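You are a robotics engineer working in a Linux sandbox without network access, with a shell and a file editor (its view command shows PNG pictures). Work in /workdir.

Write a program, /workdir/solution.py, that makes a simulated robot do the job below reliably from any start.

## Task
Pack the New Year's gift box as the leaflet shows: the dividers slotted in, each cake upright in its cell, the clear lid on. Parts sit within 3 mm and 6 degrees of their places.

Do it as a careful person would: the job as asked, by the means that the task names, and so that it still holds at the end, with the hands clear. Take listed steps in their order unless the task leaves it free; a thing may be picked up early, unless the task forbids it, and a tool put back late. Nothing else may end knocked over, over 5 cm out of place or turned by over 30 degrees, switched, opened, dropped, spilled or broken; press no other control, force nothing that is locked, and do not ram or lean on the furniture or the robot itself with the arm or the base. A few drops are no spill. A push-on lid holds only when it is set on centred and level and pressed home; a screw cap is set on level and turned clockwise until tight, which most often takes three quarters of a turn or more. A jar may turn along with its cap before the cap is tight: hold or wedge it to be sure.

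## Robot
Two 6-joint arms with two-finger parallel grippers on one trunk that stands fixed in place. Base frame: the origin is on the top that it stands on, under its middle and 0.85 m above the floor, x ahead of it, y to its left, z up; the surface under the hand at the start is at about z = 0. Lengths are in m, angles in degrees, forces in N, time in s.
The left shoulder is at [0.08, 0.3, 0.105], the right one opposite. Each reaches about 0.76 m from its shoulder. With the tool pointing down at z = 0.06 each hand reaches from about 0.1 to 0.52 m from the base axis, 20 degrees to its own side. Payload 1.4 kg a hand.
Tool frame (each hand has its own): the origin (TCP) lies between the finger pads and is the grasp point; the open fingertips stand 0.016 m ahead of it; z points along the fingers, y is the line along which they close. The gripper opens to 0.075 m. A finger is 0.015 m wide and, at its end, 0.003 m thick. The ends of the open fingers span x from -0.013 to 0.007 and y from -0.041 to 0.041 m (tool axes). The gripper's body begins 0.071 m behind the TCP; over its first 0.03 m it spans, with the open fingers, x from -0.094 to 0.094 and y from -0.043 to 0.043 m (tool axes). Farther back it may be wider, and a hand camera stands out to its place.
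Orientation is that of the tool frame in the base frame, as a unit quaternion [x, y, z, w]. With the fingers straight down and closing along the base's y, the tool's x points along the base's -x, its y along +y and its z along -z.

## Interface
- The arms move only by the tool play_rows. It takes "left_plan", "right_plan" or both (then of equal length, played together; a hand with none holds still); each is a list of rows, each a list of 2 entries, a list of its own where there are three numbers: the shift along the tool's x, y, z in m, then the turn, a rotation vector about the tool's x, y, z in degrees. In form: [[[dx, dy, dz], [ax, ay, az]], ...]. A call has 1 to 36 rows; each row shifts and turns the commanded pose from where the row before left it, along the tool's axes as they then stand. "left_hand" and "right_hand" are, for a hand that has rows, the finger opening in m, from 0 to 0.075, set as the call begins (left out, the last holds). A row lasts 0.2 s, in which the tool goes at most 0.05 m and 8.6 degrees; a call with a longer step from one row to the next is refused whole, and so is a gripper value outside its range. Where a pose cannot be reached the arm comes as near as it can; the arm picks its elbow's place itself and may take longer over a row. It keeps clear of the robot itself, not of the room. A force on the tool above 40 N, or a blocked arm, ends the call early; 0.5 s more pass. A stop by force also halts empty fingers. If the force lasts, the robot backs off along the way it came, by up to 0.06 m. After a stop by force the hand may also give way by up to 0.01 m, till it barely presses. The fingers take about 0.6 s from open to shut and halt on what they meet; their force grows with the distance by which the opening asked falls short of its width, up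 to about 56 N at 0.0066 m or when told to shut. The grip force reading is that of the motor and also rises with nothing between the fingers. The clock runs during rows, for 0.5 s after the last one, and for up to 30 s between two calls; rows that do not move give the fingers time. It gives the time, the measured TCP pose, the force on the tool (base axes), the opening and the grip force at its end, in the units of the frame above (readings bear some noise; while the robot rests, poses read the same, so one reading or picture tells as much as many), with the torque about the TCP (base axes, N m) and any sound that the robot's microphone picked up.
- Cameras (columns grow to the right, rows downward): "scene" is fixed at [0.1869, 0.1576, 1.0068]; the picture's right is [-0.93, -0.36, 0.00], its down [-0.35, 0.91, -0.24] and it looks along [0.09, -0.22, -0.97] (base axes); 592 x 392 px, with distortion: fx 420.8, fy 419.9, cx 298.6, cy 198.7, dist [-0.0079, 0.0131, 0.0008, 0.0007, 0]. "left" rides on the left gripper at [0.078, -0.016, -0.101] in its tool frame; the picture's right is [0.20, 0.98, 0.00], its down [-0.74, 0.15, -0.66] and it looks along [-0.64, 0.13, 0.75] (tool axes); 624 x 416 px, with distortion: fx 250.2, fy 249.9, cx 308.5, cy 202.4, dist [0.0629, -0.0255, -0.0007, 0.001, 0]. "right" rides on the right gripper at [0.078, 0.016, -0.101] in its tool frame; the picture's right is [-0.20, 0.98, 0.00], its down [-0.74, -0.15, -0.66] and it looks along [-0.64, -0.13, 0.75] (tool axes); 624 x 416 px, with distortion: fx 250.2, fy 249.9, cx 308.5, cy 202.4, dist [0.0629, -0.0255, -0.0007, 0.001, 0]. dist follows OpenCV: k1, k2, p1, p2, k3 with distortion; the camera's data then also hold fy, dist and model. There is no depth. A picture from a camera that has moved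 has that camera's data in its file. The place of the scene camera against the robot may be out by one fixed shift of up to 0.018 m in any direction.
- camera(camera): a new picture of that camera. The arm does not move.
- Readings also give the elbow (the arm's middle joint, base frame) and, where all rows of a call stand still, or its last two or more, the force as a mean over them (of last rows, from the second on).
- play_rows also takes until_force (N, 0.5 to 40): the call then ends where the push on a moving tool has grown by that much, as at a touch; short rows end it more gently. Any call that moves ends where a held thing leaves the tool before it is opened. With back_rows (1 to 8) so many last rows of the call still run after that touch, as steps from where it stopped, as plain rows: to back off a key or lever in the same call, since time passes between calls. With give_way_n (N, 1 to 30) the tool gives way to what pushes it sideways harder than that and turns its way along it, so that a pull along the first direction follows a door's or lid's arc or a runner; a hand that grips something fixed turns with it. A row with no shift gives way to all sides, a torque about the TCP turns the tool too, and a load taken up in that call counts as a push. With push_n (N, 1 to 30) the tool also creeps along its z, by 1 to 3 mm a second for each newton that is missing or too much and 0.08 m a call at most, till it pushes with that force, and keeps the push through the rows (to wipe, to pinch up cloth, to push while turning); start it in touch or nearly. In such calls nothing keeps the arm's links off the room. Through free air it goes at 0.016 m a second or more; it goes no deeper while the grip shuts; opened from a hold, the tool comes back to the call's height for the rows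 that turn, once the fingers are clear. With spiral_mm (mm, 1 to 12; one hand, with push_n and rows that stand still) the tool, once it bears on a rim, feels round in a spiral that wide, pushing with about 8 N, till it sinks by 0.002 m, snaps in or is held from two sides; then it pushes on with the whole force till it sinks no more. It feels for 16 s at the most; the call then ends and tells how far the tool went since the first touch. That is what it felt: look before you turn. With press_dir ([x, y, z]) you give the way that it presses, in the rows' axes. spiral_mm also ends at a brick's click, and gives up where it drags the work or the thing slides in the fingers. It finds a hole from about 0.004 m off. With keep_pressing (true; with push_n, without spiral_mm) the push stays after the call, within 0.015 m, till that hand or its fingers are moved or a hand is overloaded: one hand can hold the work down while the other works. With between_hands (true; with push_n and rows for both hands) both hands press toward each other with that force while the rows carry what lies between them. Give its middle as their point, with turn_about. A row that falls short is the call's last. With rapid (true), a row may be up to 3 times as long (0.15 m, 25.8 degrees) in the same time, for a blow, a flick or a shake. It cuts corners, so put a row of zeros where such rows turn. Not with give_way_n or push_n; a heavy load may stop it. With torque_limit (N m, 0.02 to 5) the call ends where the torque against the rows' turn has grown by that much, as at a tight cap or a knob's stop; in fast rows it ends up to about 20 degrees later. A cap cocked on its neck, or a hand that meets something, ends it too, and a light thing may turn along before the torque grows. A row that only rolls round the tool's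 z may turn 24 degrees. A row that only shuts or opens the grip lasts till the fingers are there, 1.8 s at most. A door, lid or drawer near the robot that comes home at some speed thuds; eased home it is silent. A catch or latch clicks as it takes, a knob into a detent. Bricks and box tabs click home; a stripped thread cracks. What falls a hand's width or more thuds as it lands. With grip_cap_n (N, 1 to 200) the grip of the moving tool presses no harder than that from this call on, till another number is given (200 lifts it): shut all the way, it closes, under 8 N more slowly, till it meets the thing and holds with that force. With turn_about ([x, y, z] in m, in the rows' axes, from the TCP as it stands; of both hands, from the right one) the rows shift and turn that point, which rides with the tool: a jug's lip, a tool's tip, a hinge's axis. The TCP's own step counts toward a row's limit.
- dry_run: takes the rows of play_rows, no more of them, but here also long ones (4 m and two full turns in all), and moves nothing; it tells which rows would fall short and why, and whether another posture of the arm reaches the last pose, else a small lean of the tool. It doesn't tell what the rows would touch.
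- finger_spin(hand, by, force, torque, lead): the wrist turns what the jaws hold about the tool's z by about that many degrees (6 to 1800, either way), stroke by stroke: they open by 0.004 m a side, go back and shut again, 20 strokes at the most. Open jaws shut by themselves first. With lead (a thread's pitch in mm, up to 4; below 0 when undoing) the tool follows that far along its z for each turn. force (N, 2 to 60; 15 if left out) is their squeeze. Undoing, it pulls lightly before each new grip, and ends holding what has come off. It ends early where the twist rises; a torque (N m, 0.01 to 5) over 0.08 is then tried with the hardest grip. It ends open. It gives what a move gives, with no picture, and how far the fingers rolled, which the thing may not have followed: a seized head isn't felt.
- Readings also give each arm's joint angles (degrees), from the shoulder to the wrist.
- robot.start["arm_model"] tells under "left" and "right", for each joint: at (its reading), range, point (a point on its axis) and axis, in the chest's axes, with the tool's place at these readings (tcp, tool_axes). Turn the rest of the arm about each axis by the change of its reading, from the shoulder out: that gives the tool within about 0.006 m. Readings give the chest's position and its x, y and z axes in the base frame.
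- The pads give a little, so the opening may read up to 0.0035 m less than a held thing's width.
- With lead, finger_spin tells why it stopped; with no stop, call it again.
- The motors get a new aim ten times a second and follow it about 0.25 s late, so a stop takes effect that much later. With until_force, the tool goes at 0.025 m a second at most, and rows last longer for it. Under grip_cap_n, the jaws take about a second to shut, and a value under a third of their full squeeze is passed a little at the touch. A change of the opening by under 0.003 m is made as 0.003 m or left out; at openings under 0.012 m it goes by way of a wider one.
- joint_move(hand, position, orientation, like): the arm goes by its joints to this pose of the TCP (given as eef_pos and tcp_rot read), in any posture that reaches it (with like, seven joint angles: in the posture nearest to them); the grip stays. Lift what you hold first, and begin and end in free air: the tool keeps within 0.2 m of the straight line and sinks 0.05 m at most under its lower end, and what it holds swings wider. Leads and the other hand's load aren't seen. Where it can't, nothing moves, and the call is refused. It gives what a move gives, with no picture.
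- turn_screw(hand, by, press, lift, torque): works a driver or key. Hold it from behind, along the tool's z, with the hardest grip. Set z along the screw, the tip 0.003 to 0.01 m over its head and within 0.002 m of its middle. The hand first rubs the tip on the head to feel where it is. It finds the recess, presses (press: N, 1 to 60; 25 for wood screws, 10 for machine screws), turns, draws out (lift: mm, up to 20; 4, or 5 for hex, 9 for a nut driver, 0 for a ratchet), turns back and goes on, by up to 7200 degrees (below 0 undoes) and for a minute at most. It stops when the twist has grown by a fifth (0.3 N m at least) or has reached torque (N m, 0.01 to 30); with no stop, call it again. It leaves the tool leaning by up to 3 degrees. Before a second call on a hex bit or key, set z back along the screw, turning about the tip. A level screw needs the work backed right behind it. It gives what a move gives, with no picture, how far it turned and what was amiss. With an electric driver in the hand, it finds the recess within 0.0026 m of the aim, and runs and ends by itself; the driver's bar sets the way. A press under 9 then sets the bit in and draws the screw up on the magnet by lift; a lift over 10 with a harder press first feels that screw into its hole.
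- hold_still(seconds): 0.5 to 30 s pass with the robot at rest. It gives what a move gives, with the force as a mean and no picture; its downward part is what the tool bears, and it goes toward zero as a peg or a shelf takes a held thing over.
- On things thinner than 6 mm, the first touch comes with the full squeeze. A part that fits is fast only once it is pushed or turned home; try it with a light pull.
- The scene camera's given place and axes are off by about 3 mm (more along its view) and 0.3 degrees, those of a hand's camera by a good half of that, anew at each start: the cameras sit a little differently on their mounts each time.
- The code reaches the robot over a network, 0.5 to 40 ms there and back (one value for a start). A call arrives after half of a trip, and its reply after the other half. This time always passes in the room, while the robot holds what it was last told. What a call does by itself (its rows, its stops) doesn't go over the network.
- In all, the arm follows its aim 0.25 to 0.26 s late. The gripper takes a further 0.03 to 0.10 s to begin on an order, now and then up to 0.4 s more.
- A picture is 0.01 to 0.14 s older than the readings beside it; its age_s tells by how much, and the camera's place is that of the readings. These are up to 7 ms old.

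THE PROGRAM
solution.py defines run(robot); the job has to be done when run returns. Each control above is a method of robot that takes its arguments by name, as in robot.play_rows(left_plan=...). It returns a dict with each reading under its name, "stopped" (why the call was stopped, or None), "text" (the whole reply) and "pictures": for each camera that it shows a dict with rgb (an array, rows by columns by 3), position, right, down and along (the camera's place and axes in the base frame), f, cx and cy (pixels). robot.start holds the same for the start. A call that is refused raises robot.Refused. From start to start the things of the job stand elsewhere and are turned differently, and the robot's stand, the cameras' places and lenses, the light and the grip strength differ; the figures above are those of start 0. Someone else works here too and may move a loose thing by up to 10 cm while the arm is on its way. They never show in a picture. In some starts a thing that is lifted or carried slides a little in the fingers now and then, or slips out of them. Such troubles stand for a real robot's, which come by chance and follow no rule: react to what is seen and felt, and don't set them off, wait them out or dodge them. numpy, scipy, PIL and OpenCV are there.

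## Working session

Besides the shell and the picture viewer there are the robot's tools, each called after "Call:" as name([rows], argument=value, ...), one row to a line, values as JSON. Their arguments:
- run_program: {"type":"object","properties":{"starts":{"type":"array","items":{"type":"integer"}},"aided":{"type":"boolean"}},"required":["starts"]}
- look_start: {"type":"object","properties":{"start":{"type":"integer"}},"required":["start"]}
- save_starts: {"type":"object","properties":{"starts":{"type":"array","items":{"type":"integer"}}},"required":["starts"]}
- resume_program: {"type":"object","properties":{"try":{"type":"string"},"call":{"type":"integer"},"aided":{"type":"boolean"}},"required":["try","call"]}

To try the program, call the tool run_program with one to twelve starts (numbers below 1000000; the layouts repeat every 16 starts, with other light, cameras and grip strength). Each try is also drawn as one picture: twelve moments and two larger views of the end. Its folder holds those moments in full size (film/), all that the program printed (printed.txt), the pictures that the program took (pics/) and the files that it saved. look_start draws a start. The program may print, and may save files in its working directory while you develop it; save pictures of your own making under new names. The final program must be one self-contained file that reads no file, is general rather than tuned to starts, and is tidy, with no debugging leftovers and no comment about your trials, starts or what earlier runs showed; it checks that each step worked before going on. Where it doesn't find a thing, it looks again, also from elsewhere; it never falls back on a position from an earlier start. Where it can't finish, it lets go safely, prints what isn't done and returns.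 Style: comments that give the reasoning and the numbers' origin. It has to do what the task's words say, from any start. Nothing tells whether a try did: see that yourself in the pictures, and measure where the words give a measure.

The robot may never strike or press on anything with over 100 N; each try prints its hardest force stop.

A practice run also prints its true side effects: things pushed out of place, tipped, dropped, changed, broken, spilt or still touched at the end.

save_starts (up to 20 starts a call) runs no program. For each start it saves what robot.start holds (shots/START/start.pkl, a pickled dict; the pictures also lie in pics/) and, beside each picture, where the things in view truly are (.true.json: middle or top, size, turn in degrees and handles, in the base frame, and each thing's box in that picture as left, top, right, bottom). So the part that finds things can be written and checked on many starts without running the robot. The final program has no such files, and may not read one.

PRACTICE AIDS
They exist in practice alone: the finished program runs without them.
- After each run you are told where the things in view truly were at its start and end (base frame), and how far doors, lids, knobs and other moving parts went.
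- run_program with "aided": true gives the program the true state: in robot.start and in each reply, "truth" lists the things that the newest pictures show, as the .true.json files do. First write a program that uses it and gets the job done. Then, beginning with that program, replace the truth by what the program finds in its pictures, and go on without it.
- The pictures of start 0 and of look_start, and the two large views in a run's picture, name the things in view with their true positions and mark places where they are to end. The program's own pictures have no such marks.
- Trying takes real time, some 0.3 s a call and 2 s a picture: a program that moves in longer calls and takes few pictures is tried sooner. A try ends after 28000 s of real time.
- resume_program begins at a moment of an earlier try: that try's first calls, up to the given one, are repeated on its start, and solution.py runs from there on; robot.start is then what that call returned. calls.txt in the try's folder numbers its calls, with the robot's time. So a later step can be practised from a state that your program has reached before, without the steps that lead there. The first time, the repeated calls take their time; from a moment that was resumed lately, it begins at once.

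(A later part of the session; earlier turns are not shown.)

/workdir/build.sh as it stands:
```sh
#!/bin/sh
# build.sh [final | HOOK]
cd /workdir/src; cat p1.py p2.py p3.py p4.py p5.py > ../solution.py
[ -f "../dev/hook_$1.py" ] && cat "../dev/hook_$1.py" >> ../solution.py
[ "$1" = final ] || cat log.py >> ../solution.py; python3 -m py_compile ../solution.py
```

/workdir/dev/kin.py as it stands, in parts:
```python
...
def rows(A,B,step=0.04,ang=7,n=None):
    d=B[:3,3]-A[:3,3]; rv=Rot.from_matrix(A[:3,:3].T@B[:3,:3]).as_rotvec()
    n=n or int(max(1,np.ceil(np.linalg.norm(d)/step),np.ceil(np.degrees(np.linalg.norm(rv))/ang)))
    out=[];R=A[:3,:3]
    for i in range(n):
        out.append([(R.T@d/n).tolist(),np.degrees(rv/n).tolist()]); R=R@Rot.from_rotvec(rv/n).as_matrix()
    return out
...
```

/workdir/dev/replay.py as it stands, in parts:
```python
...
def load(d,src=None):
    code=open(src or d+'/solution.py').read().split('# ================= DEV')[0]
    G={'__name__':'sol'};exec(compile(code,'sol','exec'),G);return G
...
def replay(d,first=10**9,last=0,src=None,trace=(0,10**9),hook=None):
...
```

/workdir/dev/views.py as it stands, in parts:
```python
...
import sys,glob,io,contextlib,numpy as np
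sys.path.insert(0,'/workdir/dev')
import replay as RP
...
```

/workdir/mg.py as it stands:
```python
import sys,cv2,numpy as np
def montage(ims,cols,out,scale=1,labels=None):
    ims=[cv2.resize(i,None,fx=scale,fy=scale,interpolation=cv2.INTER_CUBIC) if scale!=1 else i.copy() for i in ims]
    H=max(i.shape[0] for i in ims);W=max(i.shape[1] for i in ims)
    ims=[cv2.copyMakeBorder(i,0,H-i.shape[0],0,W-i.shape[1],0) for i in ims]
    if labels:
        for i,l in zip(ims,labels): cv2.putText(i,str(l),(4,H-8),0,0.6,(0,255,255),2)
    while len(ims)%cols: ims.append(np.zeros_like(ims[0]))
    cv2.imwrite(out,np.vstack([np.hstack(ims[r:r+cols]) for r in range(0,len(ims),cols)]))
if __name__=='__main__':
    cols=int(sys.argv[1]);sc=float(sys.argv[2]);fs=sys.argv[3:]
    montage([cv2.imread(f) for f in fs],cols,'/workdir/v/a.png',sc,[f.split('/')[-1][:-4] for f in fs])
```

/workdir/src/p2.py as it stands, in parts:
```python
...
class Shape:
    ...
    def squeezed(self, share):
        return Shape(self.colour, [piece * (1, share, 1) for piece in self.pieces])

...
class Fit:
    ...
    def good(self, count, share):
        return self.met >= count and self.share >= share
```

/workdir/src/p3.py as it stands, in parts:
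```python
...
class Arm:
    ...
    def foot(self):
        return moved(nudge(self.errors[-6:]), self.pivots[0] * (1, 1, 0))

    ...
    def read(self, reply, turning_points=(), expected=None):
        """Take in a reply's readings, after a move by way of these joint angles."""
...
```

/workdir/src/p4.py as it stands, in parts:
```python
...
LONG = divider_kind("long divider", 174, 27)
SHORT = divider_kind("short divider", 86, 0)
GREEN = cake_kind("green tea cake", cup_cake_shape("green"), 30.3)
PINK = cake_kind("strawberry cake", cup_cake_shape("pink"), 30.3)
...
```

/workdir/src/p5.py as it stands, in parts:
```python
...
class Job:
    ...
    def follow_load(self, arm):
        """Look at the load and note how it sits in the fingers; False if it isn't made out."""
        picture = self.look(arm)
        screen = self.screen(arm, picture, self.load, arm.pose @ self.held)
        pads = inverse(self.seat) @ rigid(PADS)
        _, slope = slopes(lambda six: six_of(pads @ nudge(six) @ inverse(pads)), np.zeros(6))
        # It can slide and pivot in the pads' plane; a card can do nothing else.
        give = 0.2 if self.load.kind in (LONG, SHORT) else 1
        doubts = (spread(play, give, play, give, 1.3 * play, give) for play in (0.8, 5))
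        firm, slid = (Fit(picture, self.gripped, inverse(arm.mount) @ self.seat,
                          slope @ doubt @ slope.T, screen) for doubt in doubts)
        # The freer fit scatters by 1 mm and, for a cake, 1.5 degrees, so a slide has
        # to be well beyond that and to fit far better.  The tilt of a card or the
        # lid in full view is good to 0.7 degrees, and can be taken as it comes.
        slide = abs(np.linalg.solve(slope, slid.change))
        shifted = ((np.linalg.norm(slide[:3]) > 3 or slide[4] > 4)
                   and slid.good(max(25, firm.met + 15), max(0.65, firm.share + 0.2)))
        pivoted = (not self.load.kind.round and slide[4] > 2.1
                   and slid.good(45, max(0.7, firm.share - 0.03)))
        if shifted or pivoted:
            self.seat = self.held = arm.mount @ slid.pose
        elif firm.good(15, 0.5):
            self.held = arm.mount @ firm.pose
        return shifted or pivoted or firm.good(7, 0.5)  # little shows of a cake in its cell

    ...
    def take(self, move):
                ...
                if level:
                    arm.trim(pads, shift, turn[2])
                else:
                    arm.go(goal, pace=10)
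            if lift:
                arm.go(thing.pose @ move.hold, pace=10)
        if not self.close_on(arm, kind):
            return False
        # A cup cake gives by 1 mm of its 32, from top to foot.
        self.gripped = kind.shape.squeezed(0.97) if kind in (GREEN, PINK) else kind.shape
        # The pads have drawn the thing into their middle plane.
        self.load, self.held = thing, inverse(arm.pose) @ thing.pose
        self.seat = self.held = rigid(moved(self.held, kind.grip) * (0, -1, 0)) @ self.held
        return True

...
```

View /workdir/v/a.png

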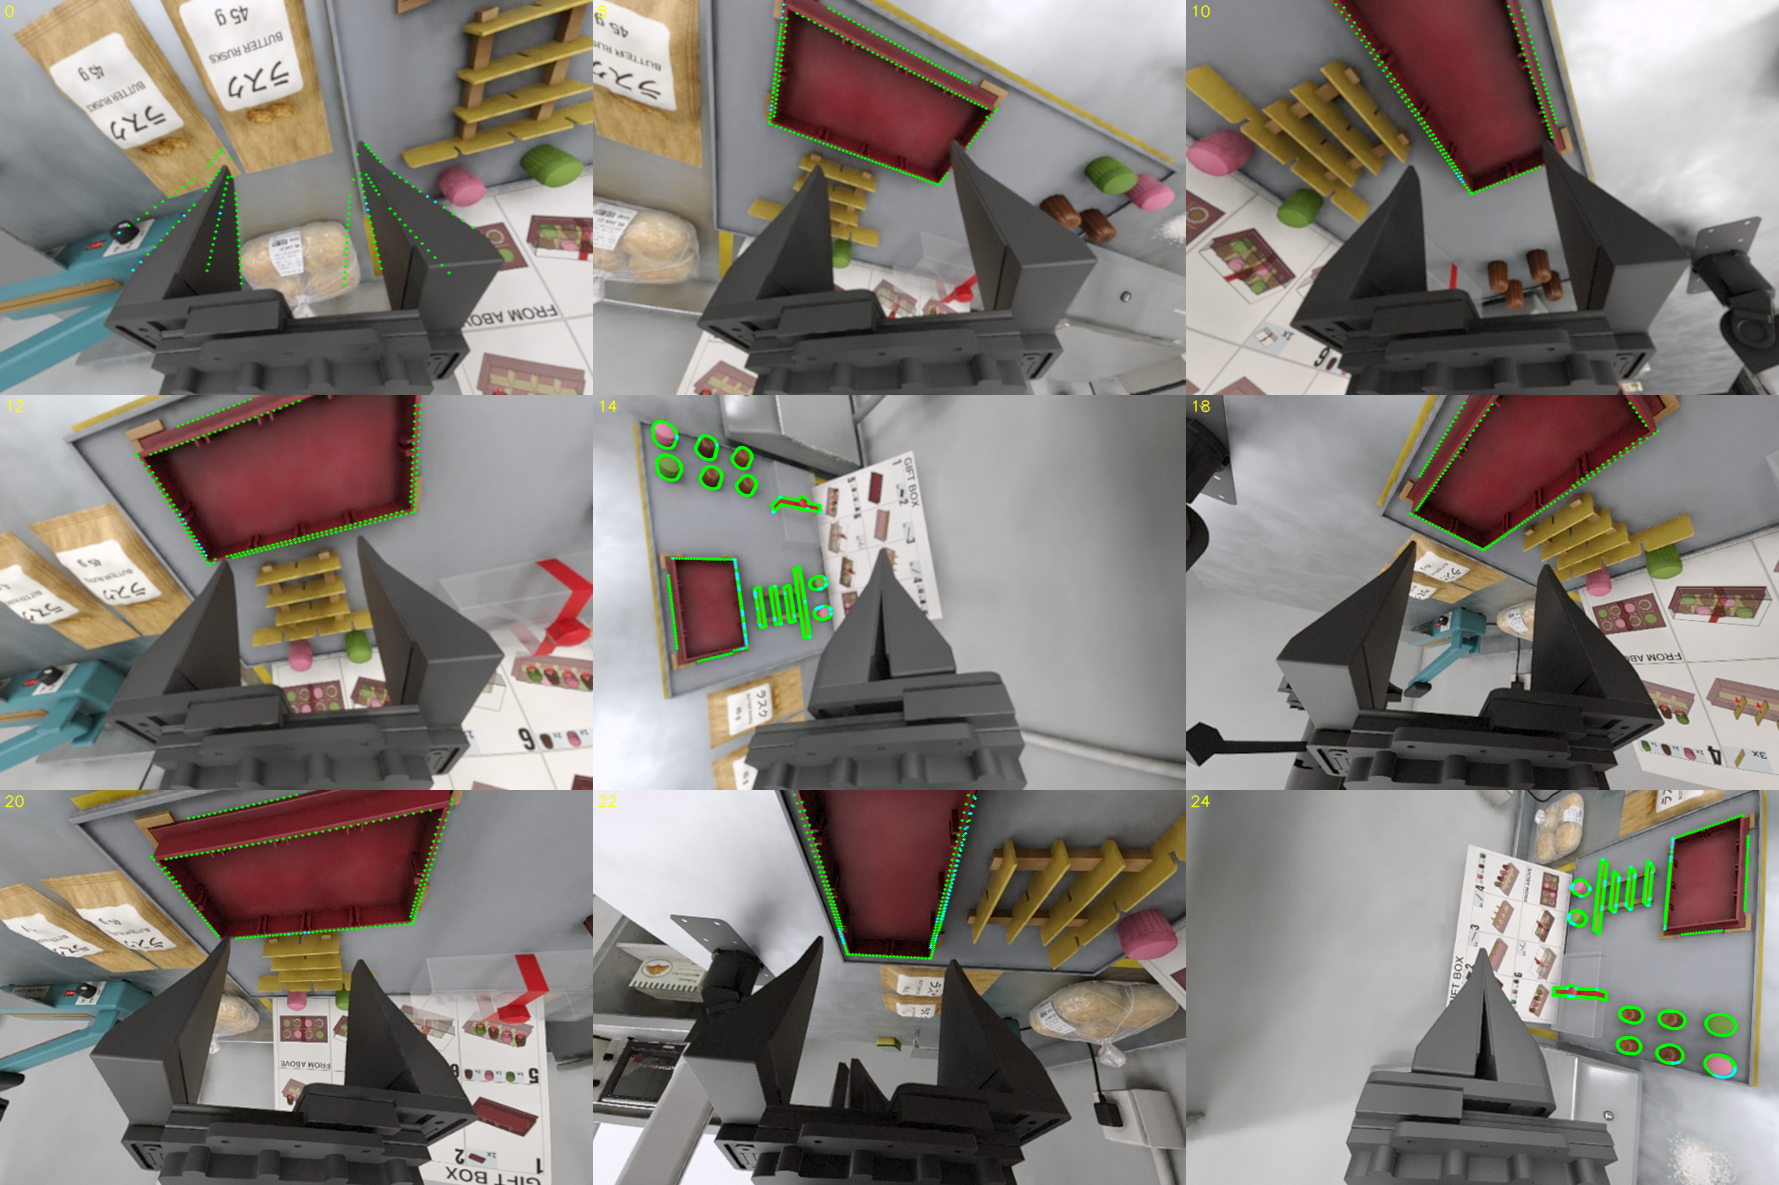

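```bash
cd /workdir; cat > dev/squeeze.py <<'E'
import sys,glob,pickle,os,numpy as np,io,contextlib
sys.path.insert(0,'/workdir/dev')
import replay as RP
from multiprocessing import Pool
SH=(.88,.91,.94,.97,1)
def one(d):
    RP.cv2.setNumThreads(1);rows=[]
    def hook(G,R,S):
        F0=G['Fit'].__init__
        def init(s,pic,shape,guess,cov,hidden=0):
            j=S.get('job')
            if j and j.load and shape is j.gripped and shape.colour in('green','pink') and S.get('done')!=R.n:
                S['done']=R.n;o=[]
                for k in SH: F0(s,pic,j.load.kind.shape.squeezed(k),guess,cov,hidden);o.append(s.share)
                if s.due>40: rows.append([j.busy[0].opening]+o)
            F0(s,pic,shape,guess,cov,hidden)
        G['Fit'].__init__=init
    with contextlib.redirect_stdout(io.StringIO()): RP.replay(d,trace=(0,-1),hook=hook)
    return rows
A=np.array(sum(Pool(2).map(one,sorted(glob.glob('/workdir/runs/034*'))[2:8],1),[]))
for lo in(28,29,29.7,30.4): 
    k=(A[:,0]>lo)&(A[:,0]<lo+1)
    if k.any(): print(lo,k.sum(),100*A[k].mean(0))
E
python3 dev/squeeze.py; cat > dev/lids3.py <<'E'
import pickle,glob,numpy as np,sys
from PIL import Image
from multiprocessing import Pool
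np.set_printoptions(precision=2,suppress=True,linewidth=200)
G={};exec(''.join(open(f'/workdir/src/p{i}.py').read() for i in range(1,6)),G);G['cv2'].setNumThreads(1)
C=[c for f in sorted(glob.glob('/workdir/runs/03*/fits.pkl')) for c in pickle.load(open(f,'rb'))[1] if c['who']=='follow_load']
def one(cs):
    c=cs[0];p=G['Picture'](dict(c['data'],rgb=np.array(Image.open(c['file']).convert('RGB'))));h=np.unpackbits(c['hidden']).reshape(p.rows,p.columns)
    a,b=(G['Fit'](p,G['LID'].shape,c['guess'],c['cov'],h) for c in cs)
    t=np.linalg.norm(b.change[3:5]);T=[t for t in c['truth'] if 'lid' in t['name']]
    tilt=lambda f:np.degrees(np.arccos((c['cam']@f.pose)[2,2]))
    if t>2.1 and b.good(45,max(.7,a.share-.03)): print(c['d'][-3:],c['n'],'%.1f firm %d/%d slid %d/%d tilt %.1f %.1f true'%(t,a.met,a.due,b.met,b.due,tilt(a),tilt(b)),T and T[0]['tilt'])
    return t
print(np.percentile(Pool(2).map(one,list(zip(C[::2],C[1::2]))),[50,90,97]))
E
python3 dev/lids3.py
```

```text
28 4 [2810.    87.9   87.4   79.2   62.2   63.3]
29 16 [2955.    73.7   92.3   93.9   84.1   68.1]
29.7 69 [3025.9   72.6   87.9   96.    92.5   76.9]
30.4 7 [3087.1   70.4   80.    93.    95.6   82.1]
110 477 2.8 firm 50/68 slid 64/87 tilt 0.1 2.4 true 1
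110 479 2.6 firm 61/84 slid 74/88 tilt 0.8 2.4 true 1
110 480 2.6 firm 62/82 slid 72/89 tilt 0.7 2.4 true 1
110 482 2.2 firm 69/86 slid 70/84 tilt 1.0 1.7 true 1
110 484 2.6 firm 63/75 slid 64/77 tilt 0.9 2.1 true 0
111 497 2.7 firm 60/77 slid 61/77 tilt 0.2 3.1 true 0
111 498 2.6 firm 62/77 slid 58/74 tilt 0.2 3.0 true 0
112 460 2.2 firm 69/94 slid 83/93 tilt 0.6 2.0 true 0
112 472 2.3 firm 61/80 slid 70/77 tilt 0.9 1.8 true 1
116 507 2.5 firm 70/88 slid 70/85 tilt 0.6 2.2 true 0
116 509 2.2 firm 60/79 slid 69/86 tilt 0.2 1.8 true 1
117 542 2.9 firm 60/74 slid 59/74 tilt 0.4 3.1 true 0
201 555 2.5 firm 51/69 slid 57/76 tilt 0.2 2.1 true 1
201 558 2.4 firm 67/81 slid 69/85 tilt 0.6 2.4 true 0
201 560 2.8 firm 54/73 slid 63/75 tilt 0.3 2.0 true 0
209 490 3.3 firm 82/106 slid 101/106 tilt 2.2 2.9 true 2
105 469 2.4 firm 69/85 slid 73/92 tilt 0.5 2.2 true 0
105 471 2.2 firm 78/89 slid 78/91 tilt 0.6 1.6 true 0
106 461 2.3 firm 69/83 slid 72/89 tilt 0.3 1.7 true 0
106 463 2.4 firm 68/86 slid 69/86 tilt 0.7 1.8 true 0
106 464 2.5 firm 68/86 slid 68/86 tilt 0.6 1.8 true 0
106 466 2.6 firm 71/87 slid 71/85 tilt 0.7 1.7 true 0
112 475 2.2 firm 56/73 slid 63/71 tilt 0.7 1.0 true 0
120 452 2.7 firm 57/75 slid 63/86 tilt 0.3 2.7 true 0
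120 457 2.5 firm 62/77 slid 66/79 tilt 0.8 2.1 true 0
122 528 2.2 firm 57/75 slid 58/77 tilt 0.6 1.7 true 0
206 453 2.6 firm 57/77 slid 61/84 tilt 0.6 2.5 true 0
206 456 2.6 firm 59/78 slid 65/88 tilt 0.3 2.3 true 0
208 446 2.5 firm 83/103 slid 91/100 tilt 0.8 2.3 true 0
[0.88 2.4  2.76]
```

```bash
cd /workdir; python3 - <<'E'
def sub(f,a,b):
    s=open(f).read(); assert s.count(a)==1,(f,a,s.count(a)); open(f,'w').write(s.replace(a,b))
P5='src/p5.py'
sub(P5,'''        give = 0.2 if self.load.kind in (LONG, SHORT) else 1
''','''        card = self.load.kind in (LONG, SHORT)
        give = 0.2 if card else 1
''')
sub(P5,'''        # The freer fit scatters by 1 mm and, for a cake, 1.5 degrees, so a slide has
        # to be well beyond that and to fit far better.  The tilt of a card or the
        # lid in full view is good to 0.7 degrees, and can be taken as it comes.
''','''        # The freer fit scatters by 1 mm and 1.5 degrees, so a slide has to be
        # well beyond that and to fit far better.  Only the tilt of a card in
        # full view is good to 0.7 degrees, and can be taken as it comes.
''')
sub(P5,'''        pivoted = (not self.load.kind.round and slide[4] > 2.1
                   and slid.good(45, max(0.7, firm.share - 0.03)))
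''','''        pivoted = card and slide[4] > 2.1 and slid.good(45, max(0.7, firm.share - 0.03))
''')
sub(P5,'''        # A cup cake gives by 1 mm of its 32, from top to foot.
        self.gripped = kind.shape.squeezed(0.97) if kind in (GREEN, PINK) else kind.shape
''','''        # A cup cake, 32 wide between the pads, gives from top to foot.
        soft = kind in (GREEN, PINK)
        self.gripped = kind.shape.squeezed(arm.opening / 32) if soft else kind.shape
''')
E
./build.sh; python3 dev/scene_all.py
```

```text
7 [-6.7  5.1  0.4] long [183.   0.] off 14 -straw
1000 None no box
1016 None no box
1038 [-2.8  6.6 -0.4] long [183.  61.] off 75 short[151.  11.] off 25 -straw
1040 [  7.1 -10.7   0.6] -straw
1083 [15.4  7.7  0.4] short[121.  26.] off 41 -short
1115 [-9.3  1.8  0.2] -short
176 box [[ 6.  13.6 20.2]
 [ 6.8 11.7 17.2]
 [ 0.3  1.   1.9]] things [3.  5.7 9.1]
```

Call:
run_program(starts=[202,212,1083,1038,210,1141], aided=true)

```text
start 202: the program ran to its end; ended at 637 s after 466 calls; force stops 0; side effects: none; picture: runs/044_start202/film.png
truly, at the start (base frame, m): long divider middle [0.473, -0.108, 0.025], turned -87.0 degrees; short divider middle [0.441, -0.11, 0.025], turned -87.0 degrees; short divider middle [0.409, -0.111, 0.025], turned -87.0 degrees; short divider middle [0.377, -0.113, 0.025], turned -87.0 degrees; green tea cake middle [0.243, 0.156, 0.03], turned 3.0 degrees; canele middle [0.368, 0.226, 0.03], turned 3.0 degrees; strawberry cake middle [0.525, -0.14, 0.03], turned 3.0 degrees; canele middle [0.304, 0.222, 0.03], turned 3.0 degrees; canele middle [0.371, 0.163, 0.03], turned 3.0 degrees; strawberry cake middle [0.24, 0.219, 0.03], turned 3.0 degrees; canele middle [0.307, 0.159, 0.03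], turned 3.0 degrees; green tea cake middle [0.52, -0.06, 0.03], turned 3.0 degrees; gift box lid middle [0.481, 0.133, 0.044], turned -87.0 degrees; shop scale tare button middle [0.373, 0.362, 0.064], slid to -0.0 (shut 0.0, open 0.002); rusk pouch middle [0.375, -0.314, 0.011], turned -89.0 degrees; rusk pouch middle [0.382, -0.428, 0.011], turned -84.0 degrees
truly, at the end (base frame, m): long divider middle [0.291, -0.105, 0.03], turned -87.0 degrees; short divider middle [0.293, -0.148, 0.03], turned -177.0 degrees; short divider middle [0.291, -0.104, 0.03], turned -177.0 degrees; short divider middle [0.288, -0.06, 0.03], turned -177.0 degrees; green tea cake middle [0.309, -0.035, 0.035], turned -11.0 degrees; canele middle [0.271, -0.127, 0.035], turned -73.0 degrees; strawberry cake middle [0.314, -0.125, 0.035], turned 19.0 degrees; canele middle [0.267, -0.041, 0.035], turned -38.0 degrees; canele middle [0.318, -0.169, 0.035], turned -36.0 degrees; strawberry cake middle [0.268, -0.083, 0.035], turned -60.0 degrees; canele middle [0.313, -0.08, 0.035], turned -25.0 degrees; green tea cake middle [0.273, -0.171, 0.035], turned 7.0 degrees; gift box lid middle [0.292, -0.105, 0.049], turned -87.0 degrees; rusk pouch middle [0.382, -0.428, 0.011], turned -84.0 degrees; rusk pouch middle [0.375, -0.314, 0.011], turned -89.0 degrees; shop scale middle [0.513, 0.43, 0.21], turned -87.0 degrees
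truly, parts that move: shop scale tare button slides from 0 (shut) to 2 (open) mm: -0 at the start, -0 to -0 on the way, -0 at the end; ticket drawer slides from 0 (shut) to 360 (open) mm: 0 at the start, 0 to 0 on the way, 0 at the end

start 212: the program ran to its end; ended at 573 s after 462 calls; force stops 0; side effects: none; picture: runs/044_start212/film.png
truly, at the start (base frame, m): long divider middle [0.476, -0.107, 0.025], turned -87.0 degrees; short divider middle [0.444, -0.108, 0.025], turned -87.0 degrees; short divider middle [0.412, -0.11, 0.025], turned -87.0 degrees; short divider middle [0.38, -0.112, 0.025], turned -87.0 degrees; green tea cake middle [0.247, 0.157, 0.03], turned 3.0 degrees; canele middle [0.371, 0.227, 0.03], turned 3.0 degrees; strawberry cake middle [0.528, -0.139, 0.03], turned 3.0 degrees; canele middle [0.307, 0.223, 0.03], turned 3.0 degrees; canele middle [0.375, 0.164, 0.03], turned 3.0 degrees; strawberry cake middle [0.243, 0.22, 0.03], turned 3.0 degrees; canele middle [0.311, 0.161, 0.03], turned 3.0 degrees; green tea cake middle [0.523, -0.059, 0.03], turned 3.0 degrees; gift box lid middle [0.484, 0.134, 0.044], turned -87.0 degrees; shop scale tare button middle [0.377, 0.364, 0.064], slid to -0.0 (shut 0.0, open 0.002); rusk pouch middle [0.378, -0.313, 0.011], turned -89.0 degrees; rusk pouch middle [0.384, -0.427, 0.011], turned -84.0 degrees
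truly, at the end (base frame, m): long divider middle [0.294, -0.103, 0.03], turned -87.0 degrees; short divider middle [0.296, -0.147, 0.03], turned -177.0 degrees; short divider middle [0.294, -0.103, 0.03], turned -177.0 degrees; short divider middle [0.292, -0.059, 0.03], turned -177.0 degrees; green tea cake middle [0.313, -0.036, 0.035], turned -10.0 degrees; canele middle [0.274, -0.125, 0.035], turned -73.0 degrees; strawberry cake middle [0.318, -0.123, 0.035], turned 19.0 degrees; canele middle [0.268, -0.038, 0.035], turned -21.0 degrees; canele middle [0.32, -0.167, 0.035], turned -35.0 degrees; strawberry cake middle [0.271, -0.081, 0.035], turned -60.0 degrees; canele middle [0.315, -0.08, 0.035], turned -24.0 degrees; green tea cake middle [0.277, -0.169, 0.035], turned 7.0 degrees; gift box lid middle [0.294, -0.102, 0.049], turned -86.0 degrees; shop scale tare button middle [0.377, 0.364, 0.064], slid to -0.0 (shut 0.0, open 0.002); rusk pouch middle [0.378, -0.313, 0.011], turned -89.0 degrees; rusk pouch middle [0.384, -0.427, 0.011], turned -84.0 degrees
truly, parts that move: shop scale tare button slides from 0 (shut) to 2 (open) mm: -0 at the start, -0 to -0 on the way, -0 at the end
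198 set_in no 5

start 1083: the program ran to its end; ended at 997 s after 801 calls; force stops 0; side effects: none; picture: runs/044_start1083/film.png
truly, at the start (base frame, m): long divider middle [0.47, -0.089, 0.025], turned -87.0 degrees; short divider middle [0.438, -0.091, 0.025], turned -87.0 degrees; short divider middle [0.406, -0.093, 0.025], turned -87.0 degrees; short divider middle [0.374, -0.095, 0.025], turned -87.0 degrees; green tea cake middle [0.24, 0.173, 0.03], turned 3.0 degrees; canele middle [0.364, 0.244, 0.03], turned 3.0 degrees; strawberry cake middle [0.522, -0.121, 0.03], turned 3.0 degrees; canele middle [0.3, 0.24, 0.03], turned 3.0 degrees; canele middle [0.368, 0.181, 0.03], turned 3.0 degrees; strawberry cake middle [0.236, 0.236, 0.03], turned 3.0 degrees; canele middle [0.304, 0.177, 0.03], turned 3.0 degrees; green tea cake middle [0.517, -0.042, 0.03], turned 3.0 degrees; gift box lid middle [0.478, 0.151, 0.044], turned -87.0 degrees; shop scale tare button middle [0.369, 0.38, 0.064], slid to -0.0 (shut 0.0, open 0.002); rusk pouch middle [0.373, -0.296, 0.011], turned -89.0 degrees; rusk pouch middle [0.38, -0.41, 0.011], turned -84.0 degrees
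truly, at the end (base frame, m): long divider middle [0.288, -0.087, 0.03], turned -87.0 degrees; short divider middle [0.291, -0.131, 0.03], turned -177.0 degrees; short divider middle [0.288, -0.086, 0.03], turned -177.0 degrees; short divider middle [0.286, -0.043, 0.03], turned -177.0 degrees; green tea cake middle [0.306, -0.018, 0.035], turned -11.0 degrees; canele middle [0.269, -0.11, 0.035], turned -74.0 degrees; strawberry cake middle [0.312, -0.108, 0.035], turned 17.0 degrees; canele middle [0.262, -0.021, 0.035], turned -41.0 degrees; canele middle [0.316, -0.152, 0.035], turned -36.0 degrees; strawberry cake middle [0.266, -0.065, 0.035], turned -62.0 degrees; canele middle [0.309, -0.063, 0.035], turned -25.0 degrees; green tea cake middle [0.272, -0.154, 0.035], turned 1.0 degrees; gift box lid middle [0.289, -0.087, 0.049], turned -86.0 degrees; shop scale tare button middle [0.369, 0.38, 0.064], slid to -0.0 (shut 0.0, open 0.002); rusk pouch middle [0.38, -0.41, 0.011], turned -84.0 degrees; rusk pouch middle [0.373, -0.296, 0.011], turned -89.0 degrees
truly, parts that move: shop scale tare button slides from 0 (shut) to 2 (open) mm: -0 at the start, -0 to -0 on the way, -0 at the end; ticket drawer slides from 0 (shut) to 360 (open) mm: 0 at the start, 0 to 0 on the way, 0 at the end; sealer time dial turns from 0 (shut) to 180 (open) degrees: 0 at the start, 0 to 0 on the way, 0 at the end
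63 slot_in no 1
157 stopped in row 1 (left hand): the held thing left the tool; the comman
451 close_on no 11
451 take no 11
492 lost 11
530 close_on no 11
530 take no 11
578 close_on no 11
578 take no 11
628 close_on no 11
628 take no 11
675 close_on no 11
675 take no 11
714 close_on no 11
714 take no 11

start 1038: the program ran to its end; ended at 639 s after 485 calls; force stops 0; side effects: none; picture: runs/044_start1038/film.png
truly, at the start (base frame, m): long divider middle [0.471, -0.063, 0.025], turned -83.0 degrees; short divider middle [0.439, -0.067, 0.025], turned -83.0 degrees; short divider middle [0.407, -0.071, 0.025], turned -83.0 degrees; short divider middle [0.375, -0.074, 0.025], turned -83.0 degrees; green tea cake middle [0.227, 0.187, 0.03], turned 7.0 degrees; canele middle [0.347, 0.264, 0.03], turned 7.0 degrees; strawberry cake middle [0.524, -0.092, 0.03], turned 7.0 degrees; canele middle [0.283, 0.256, 0.03], turned 7.0 degrees; canele middle [0.354, 0.201, 0.03], turned 7.0 degrees; strawberry cake middle [0.22, 0.249, 0.03], turned 7.0 degrees; canele middle [0.29, 0.194, 0.03], turned 7.0 degrees; green tea cake middle [0.515, -0.013, 0.03], turned 7.0 degrees; gift box lid middle [0.465, 0.178, 0.044], turned -83.0 degrees; rusk pouch middle [0.385, -0.275, 0.011], turned -85.0 degrees; shop scale tare button middle [0.345, 0.4, 0.064], slid to -0.0 (shut 0.0, open 0.002); rusk pouch middle [0.398, -0.388, 0.011], turned -80.0 degrees
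truly, at the end (base frame, m): long divider middle [0.29, -0.07, 0.03], turned -83.0 degrees; short divider middle [0.295, -0.113, 0.03], turned 7.0 degrees; short divider middle [0.29, -0.07, 0.03], turned -174.0 degrees; short divider middle [0.285, -0.026, 0.03], turned -174.0 degrees; green tea cake middle [0.304, 0.0, 0.035], turned -7.0 degrees; canele middle [0.271, -0.092, 0.035], turned -50.0 degrees; strawberry cake middle [0.316, -0.088, 0.035], turned 22.0 degrees; canele middle [0.262, -0.007, 0.035], turned -41.0 degrees; canele middle [0.32, -0.133, 0.035], turned -35.0 degrees; strawberry cake middle [0.265, -0.05, 0.035], turned -62.0 degrees; canele middle [0.308, -0.046, 0.035], turned -24.0 degrees; green tea cake middle [0.276, -0.137, 0.035], turned 12.0 degrees; gift box lid middle [0.291, -0.07, 0.049], turned -83.0 degrees; shop scale tare button middle [0.345, 0.4, 0.064], slid to -0.0 (shut 0.0, open 0.002); rusk pouch middle [0.398, -0.388, 0.011], turned -80.0 degrees; rusk pouch middle [0.385, -0.275, 0.011], turned -85.0 degrees
truly, parts that move: shop scale tare button slides from 0 (shut) to 2 (open) mm: -0 at the start, -0 to -0 on the way, -0 at the end; ticket drawer slides from 0 (shut) to 360 (open) mm: 0 at the start, 0 to 0 on the way, 0 at the end
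429 stopped in row 1 (right hand): the held thing left the tool; the comma

start 210: the program ran to its end; ended at 548 s after 436 calls; force stops 0; side effects: none; picture: runs/044_start210/film.png
truly, at the start (base frame, m): long divider middle [0.45, -0.169, 0.025], turned -95.0 degrees; short divider middle [0.418, -0.167, 0.025], turned -95.0 degrees; short divider middle [0.387, -0.164, 0.025], turned -95.0 degrees; short divider middle [0.355, -0.161, 0.025], turned -95.0 degrees; green tea cake middle [0.261, 0.124, 0.03], turned -5.0 degrees; canele middle [0.394, 0.176, 0.03], turned -5.0 degrees; strawberry cake middle [0.497, -0.208, 0.03], turned -5.0 degrees; canele middle [0.33, 0.181, 0.03], turned -5.0 degrees; canele middle [0.388, 0.113, 0.03], turned -5.0 degrees; strawberry cake middle [0.266, 0.187, 0.03], turned -5.0 degrees; canele middle [0.325, 0.119, 0.03], turned -5.0 degrees; green tea cake middle [0.504, -0.129, 0.03], turned -5.0 degrees; gift box lid middle [0.493, 0.068, 0.044], turned -95.0 degrees; shop scale tare button middle [0.419, 0.31, 0.064], slid to -0.0 (shut 0.0, open 0.002); rusk pouch middle [0.325, -0.359, 0.011], turned -97.0 degrees; shop scale middle [0.567, 0.358, 0.21], turned -95.0 degrees
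truly, at the end (base frame, m): long divider middle [0.271, -0.14, 0.03], turned -95.0 degrees; short divider middle [0.267, -0.184, 0.03], turned 175.0 degrees; short divider middle [0.271, -0.14, 0.03], turned 175.0 degrees; short divider middle [0.274, -0.096, 0.03], turned 175.0 degrees; green tea cake middle [0.299, -0.076, 0.035], turned -20.0 degrees; canele middle [0.248, -0.16, 0.035], turned -77.0 degrees; strawberry cake middle [0.291, -0.164, 0.035], turned 16.0 degrees; canele middle [0.256, -0.072, 0.035], turned -43.0 degrees; canele middle [0.288, -0.207, 0.035], turned -35.0 degrees; strawberry cake middle [0.251, -0.115, 0.035], turned -41.0 degrees; canele middle [0.296, -0.119, 0.035], turned -30.0 degrees; green tea cake middle [0.243, -0.203, 0.035], turned -22.0 degrees; gift box lid middle [0.271, -0.138, 0.049], turned -95.0 degrees; rusk pouch middle [0.325, -0.359, 0.011], turned -97.0 degrees; rusk pouch middle [0.315, -0.474, 0.011], turned -92.0 degrees; shop scale tare button middle [0.419, 0.31, 0.064], slid to -0.0 (shut 0.0, open 0.002)
truly, parts that move: shop scale tare button slides from 0 (shut) to 2 (open) mm: -0 at the start, -0 to -0 on the way, -0 at the end

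start 1141: the program ran to its end; ended at 537 s after 434 calls; force stops 0; side effects: none; picture: runs/044_start1141/film.png
truly, at the start (base frame, m): long divider middle [0.477, -0.09, 0.025], turned -86.0 degrees; short divider middle [0.445, -0.092, 0.025], turned -86.0 degrees; short divider middle [0.413, -0.095, 0.025], turned -86.0 degrees; short divider middle [0.381, -0.097, 0.025], turned -86.0 degrees; green tea cake middle [0.244, 0.17, 0.03], turned 4.0 degrees; canele middle [0.367, 0.242, 0.03], turned 4.0 degrees; strawberry cake middle [0.529, -0.122, 0.03], turned 4.0 degrees; canele middle [0.303, 0.237, 0.03], turned 4.0 degrees; canele middle [0.372, 0.179, 0.03], turned 4.0 degrees; strawberry cake middle [0.239, 0.233, 0.03], turned 4.0 degrees; canele middle [0.308, 0.175, 0.03], turned 4.0 degrees; green tea cake middle [0.523, -0.042, 0.03], turned 4.0 degrees; gift box lid middle [0.482, 0.151, 0.044], turned -86.0 degrees; shop scale tare button middle [0.371, 0.379, 0.064], slid to -0.0 (shut 0.0, open 0.002); rusk pouch middle [0.382, -0.297, 0.011], turned -88.0 degrees; rusk pouch middle [0.39, -0.412, 0.011], turned -83.0 degrees
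truly, at the end (base frame, m): long divider middle [0.295, -0.089, 0.03], turned -86.0 degrees; short divider middle [0.298, -0.133, 0.03], turned 4.0 degrees; short divider middle [0.295, -0.089, 0.03], turned -176.0 degrees; short divider middle [0.292, -0.045, 0.03], turned -176.0 degrees; green tea cake middle [0.312, -0.022, 0.035], turned -14.0 degrees; canele middle [0.276, -0.113, 0.035], turned -72.0 degrees; strawberry cake middle [0.32, -0.109, 0.035], turned 19.0 degrees; canele middle [0.268, -0.024, 0.035], turned -39.0 degrees; canele middle [0.322, -0.152, 0.035], turned -35.0 degrees; strawberry cake middle [0.272, -0.069, 0.035], turned -62.0 degrees; canele middle [0.315, -0.066, 0.035], turned -25.0 degrees; green tea cake middle [0.278, -0.156, 0.035], turned 8.0 degrees; gift box lid middle [0.296, -0.09, 0.049], turned -86.0 degrees; rusk pouch middle [0.39, -0.412, 0.011], turned -83.0 degrees; rusk pouch middle [0.382, -0.297, 0.011], turned -88.0 degrees; shop scale middle [0.51, 0.449, 0.21], turned -86.0 degrees
truly, parts that move: shop scale tare button slides from 0 (shut) to 2 (open) mm: -0 at the start, -0 to -0 on the way, -0 at the end
378 stopped in row 1 (right hand): the held thing left the tool; the comma
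```

```bash
cd /workdir && wc -l src/*.py && python3 dev/check.py 044; ls runs | tail -12
```

```text
   36 src/log.py
  116 src/p1.py
  311 src/p2.py
  347 src/p3.py
  159 src/p4.py
  532 src/p5.py
 1501 total
044_start1038 485 OK  l1.0 s0.8 s1.0 s0.5 g0.8 g0.3 s1.5 s0.5 c1.9 c1.2 c2.1 c1.5 L1.4
044_start1083 801 OK  l1.4 s1.2 s1.0 s1.1 g1.8 g1.8 s1.2 s0.2 c0.8 c2.0 c1.6 c1.2 L1.0
044_start1141 434 OK  l0.0 s0.1 s0.0 s0.1 g0.5 g0.5 s1.6 s0.6 c0.6 c1.4 c0.8 c1.5 L1.4
044_start202 466 OK  l1.0 s0.7 s0.0 s0.3 g2.0 g0.5 s0.2 s0.2 c1.5 c1.6 c2.3 c0.8 L1.4
044_start210 436 OK  l0.0 s0.9 s0.0 s0.2 g0.4 g0.9 s0.2 s1.2 c1.5 c1.1 c1.2 c0.8 L2.0
044_start212 462 OK  l0.0 s0.3 s0.0 s0.3 g0.5 g1.9 s1.2 s1.2 c0.2 c1.0 c0.6 c1.4 L1.0
034_start210
034_start211
034_start212
043_start1000
043_start1016
043_start202
044_start1038
044_start1083
044_start1141
044_start202
044_start210
044_start212
```

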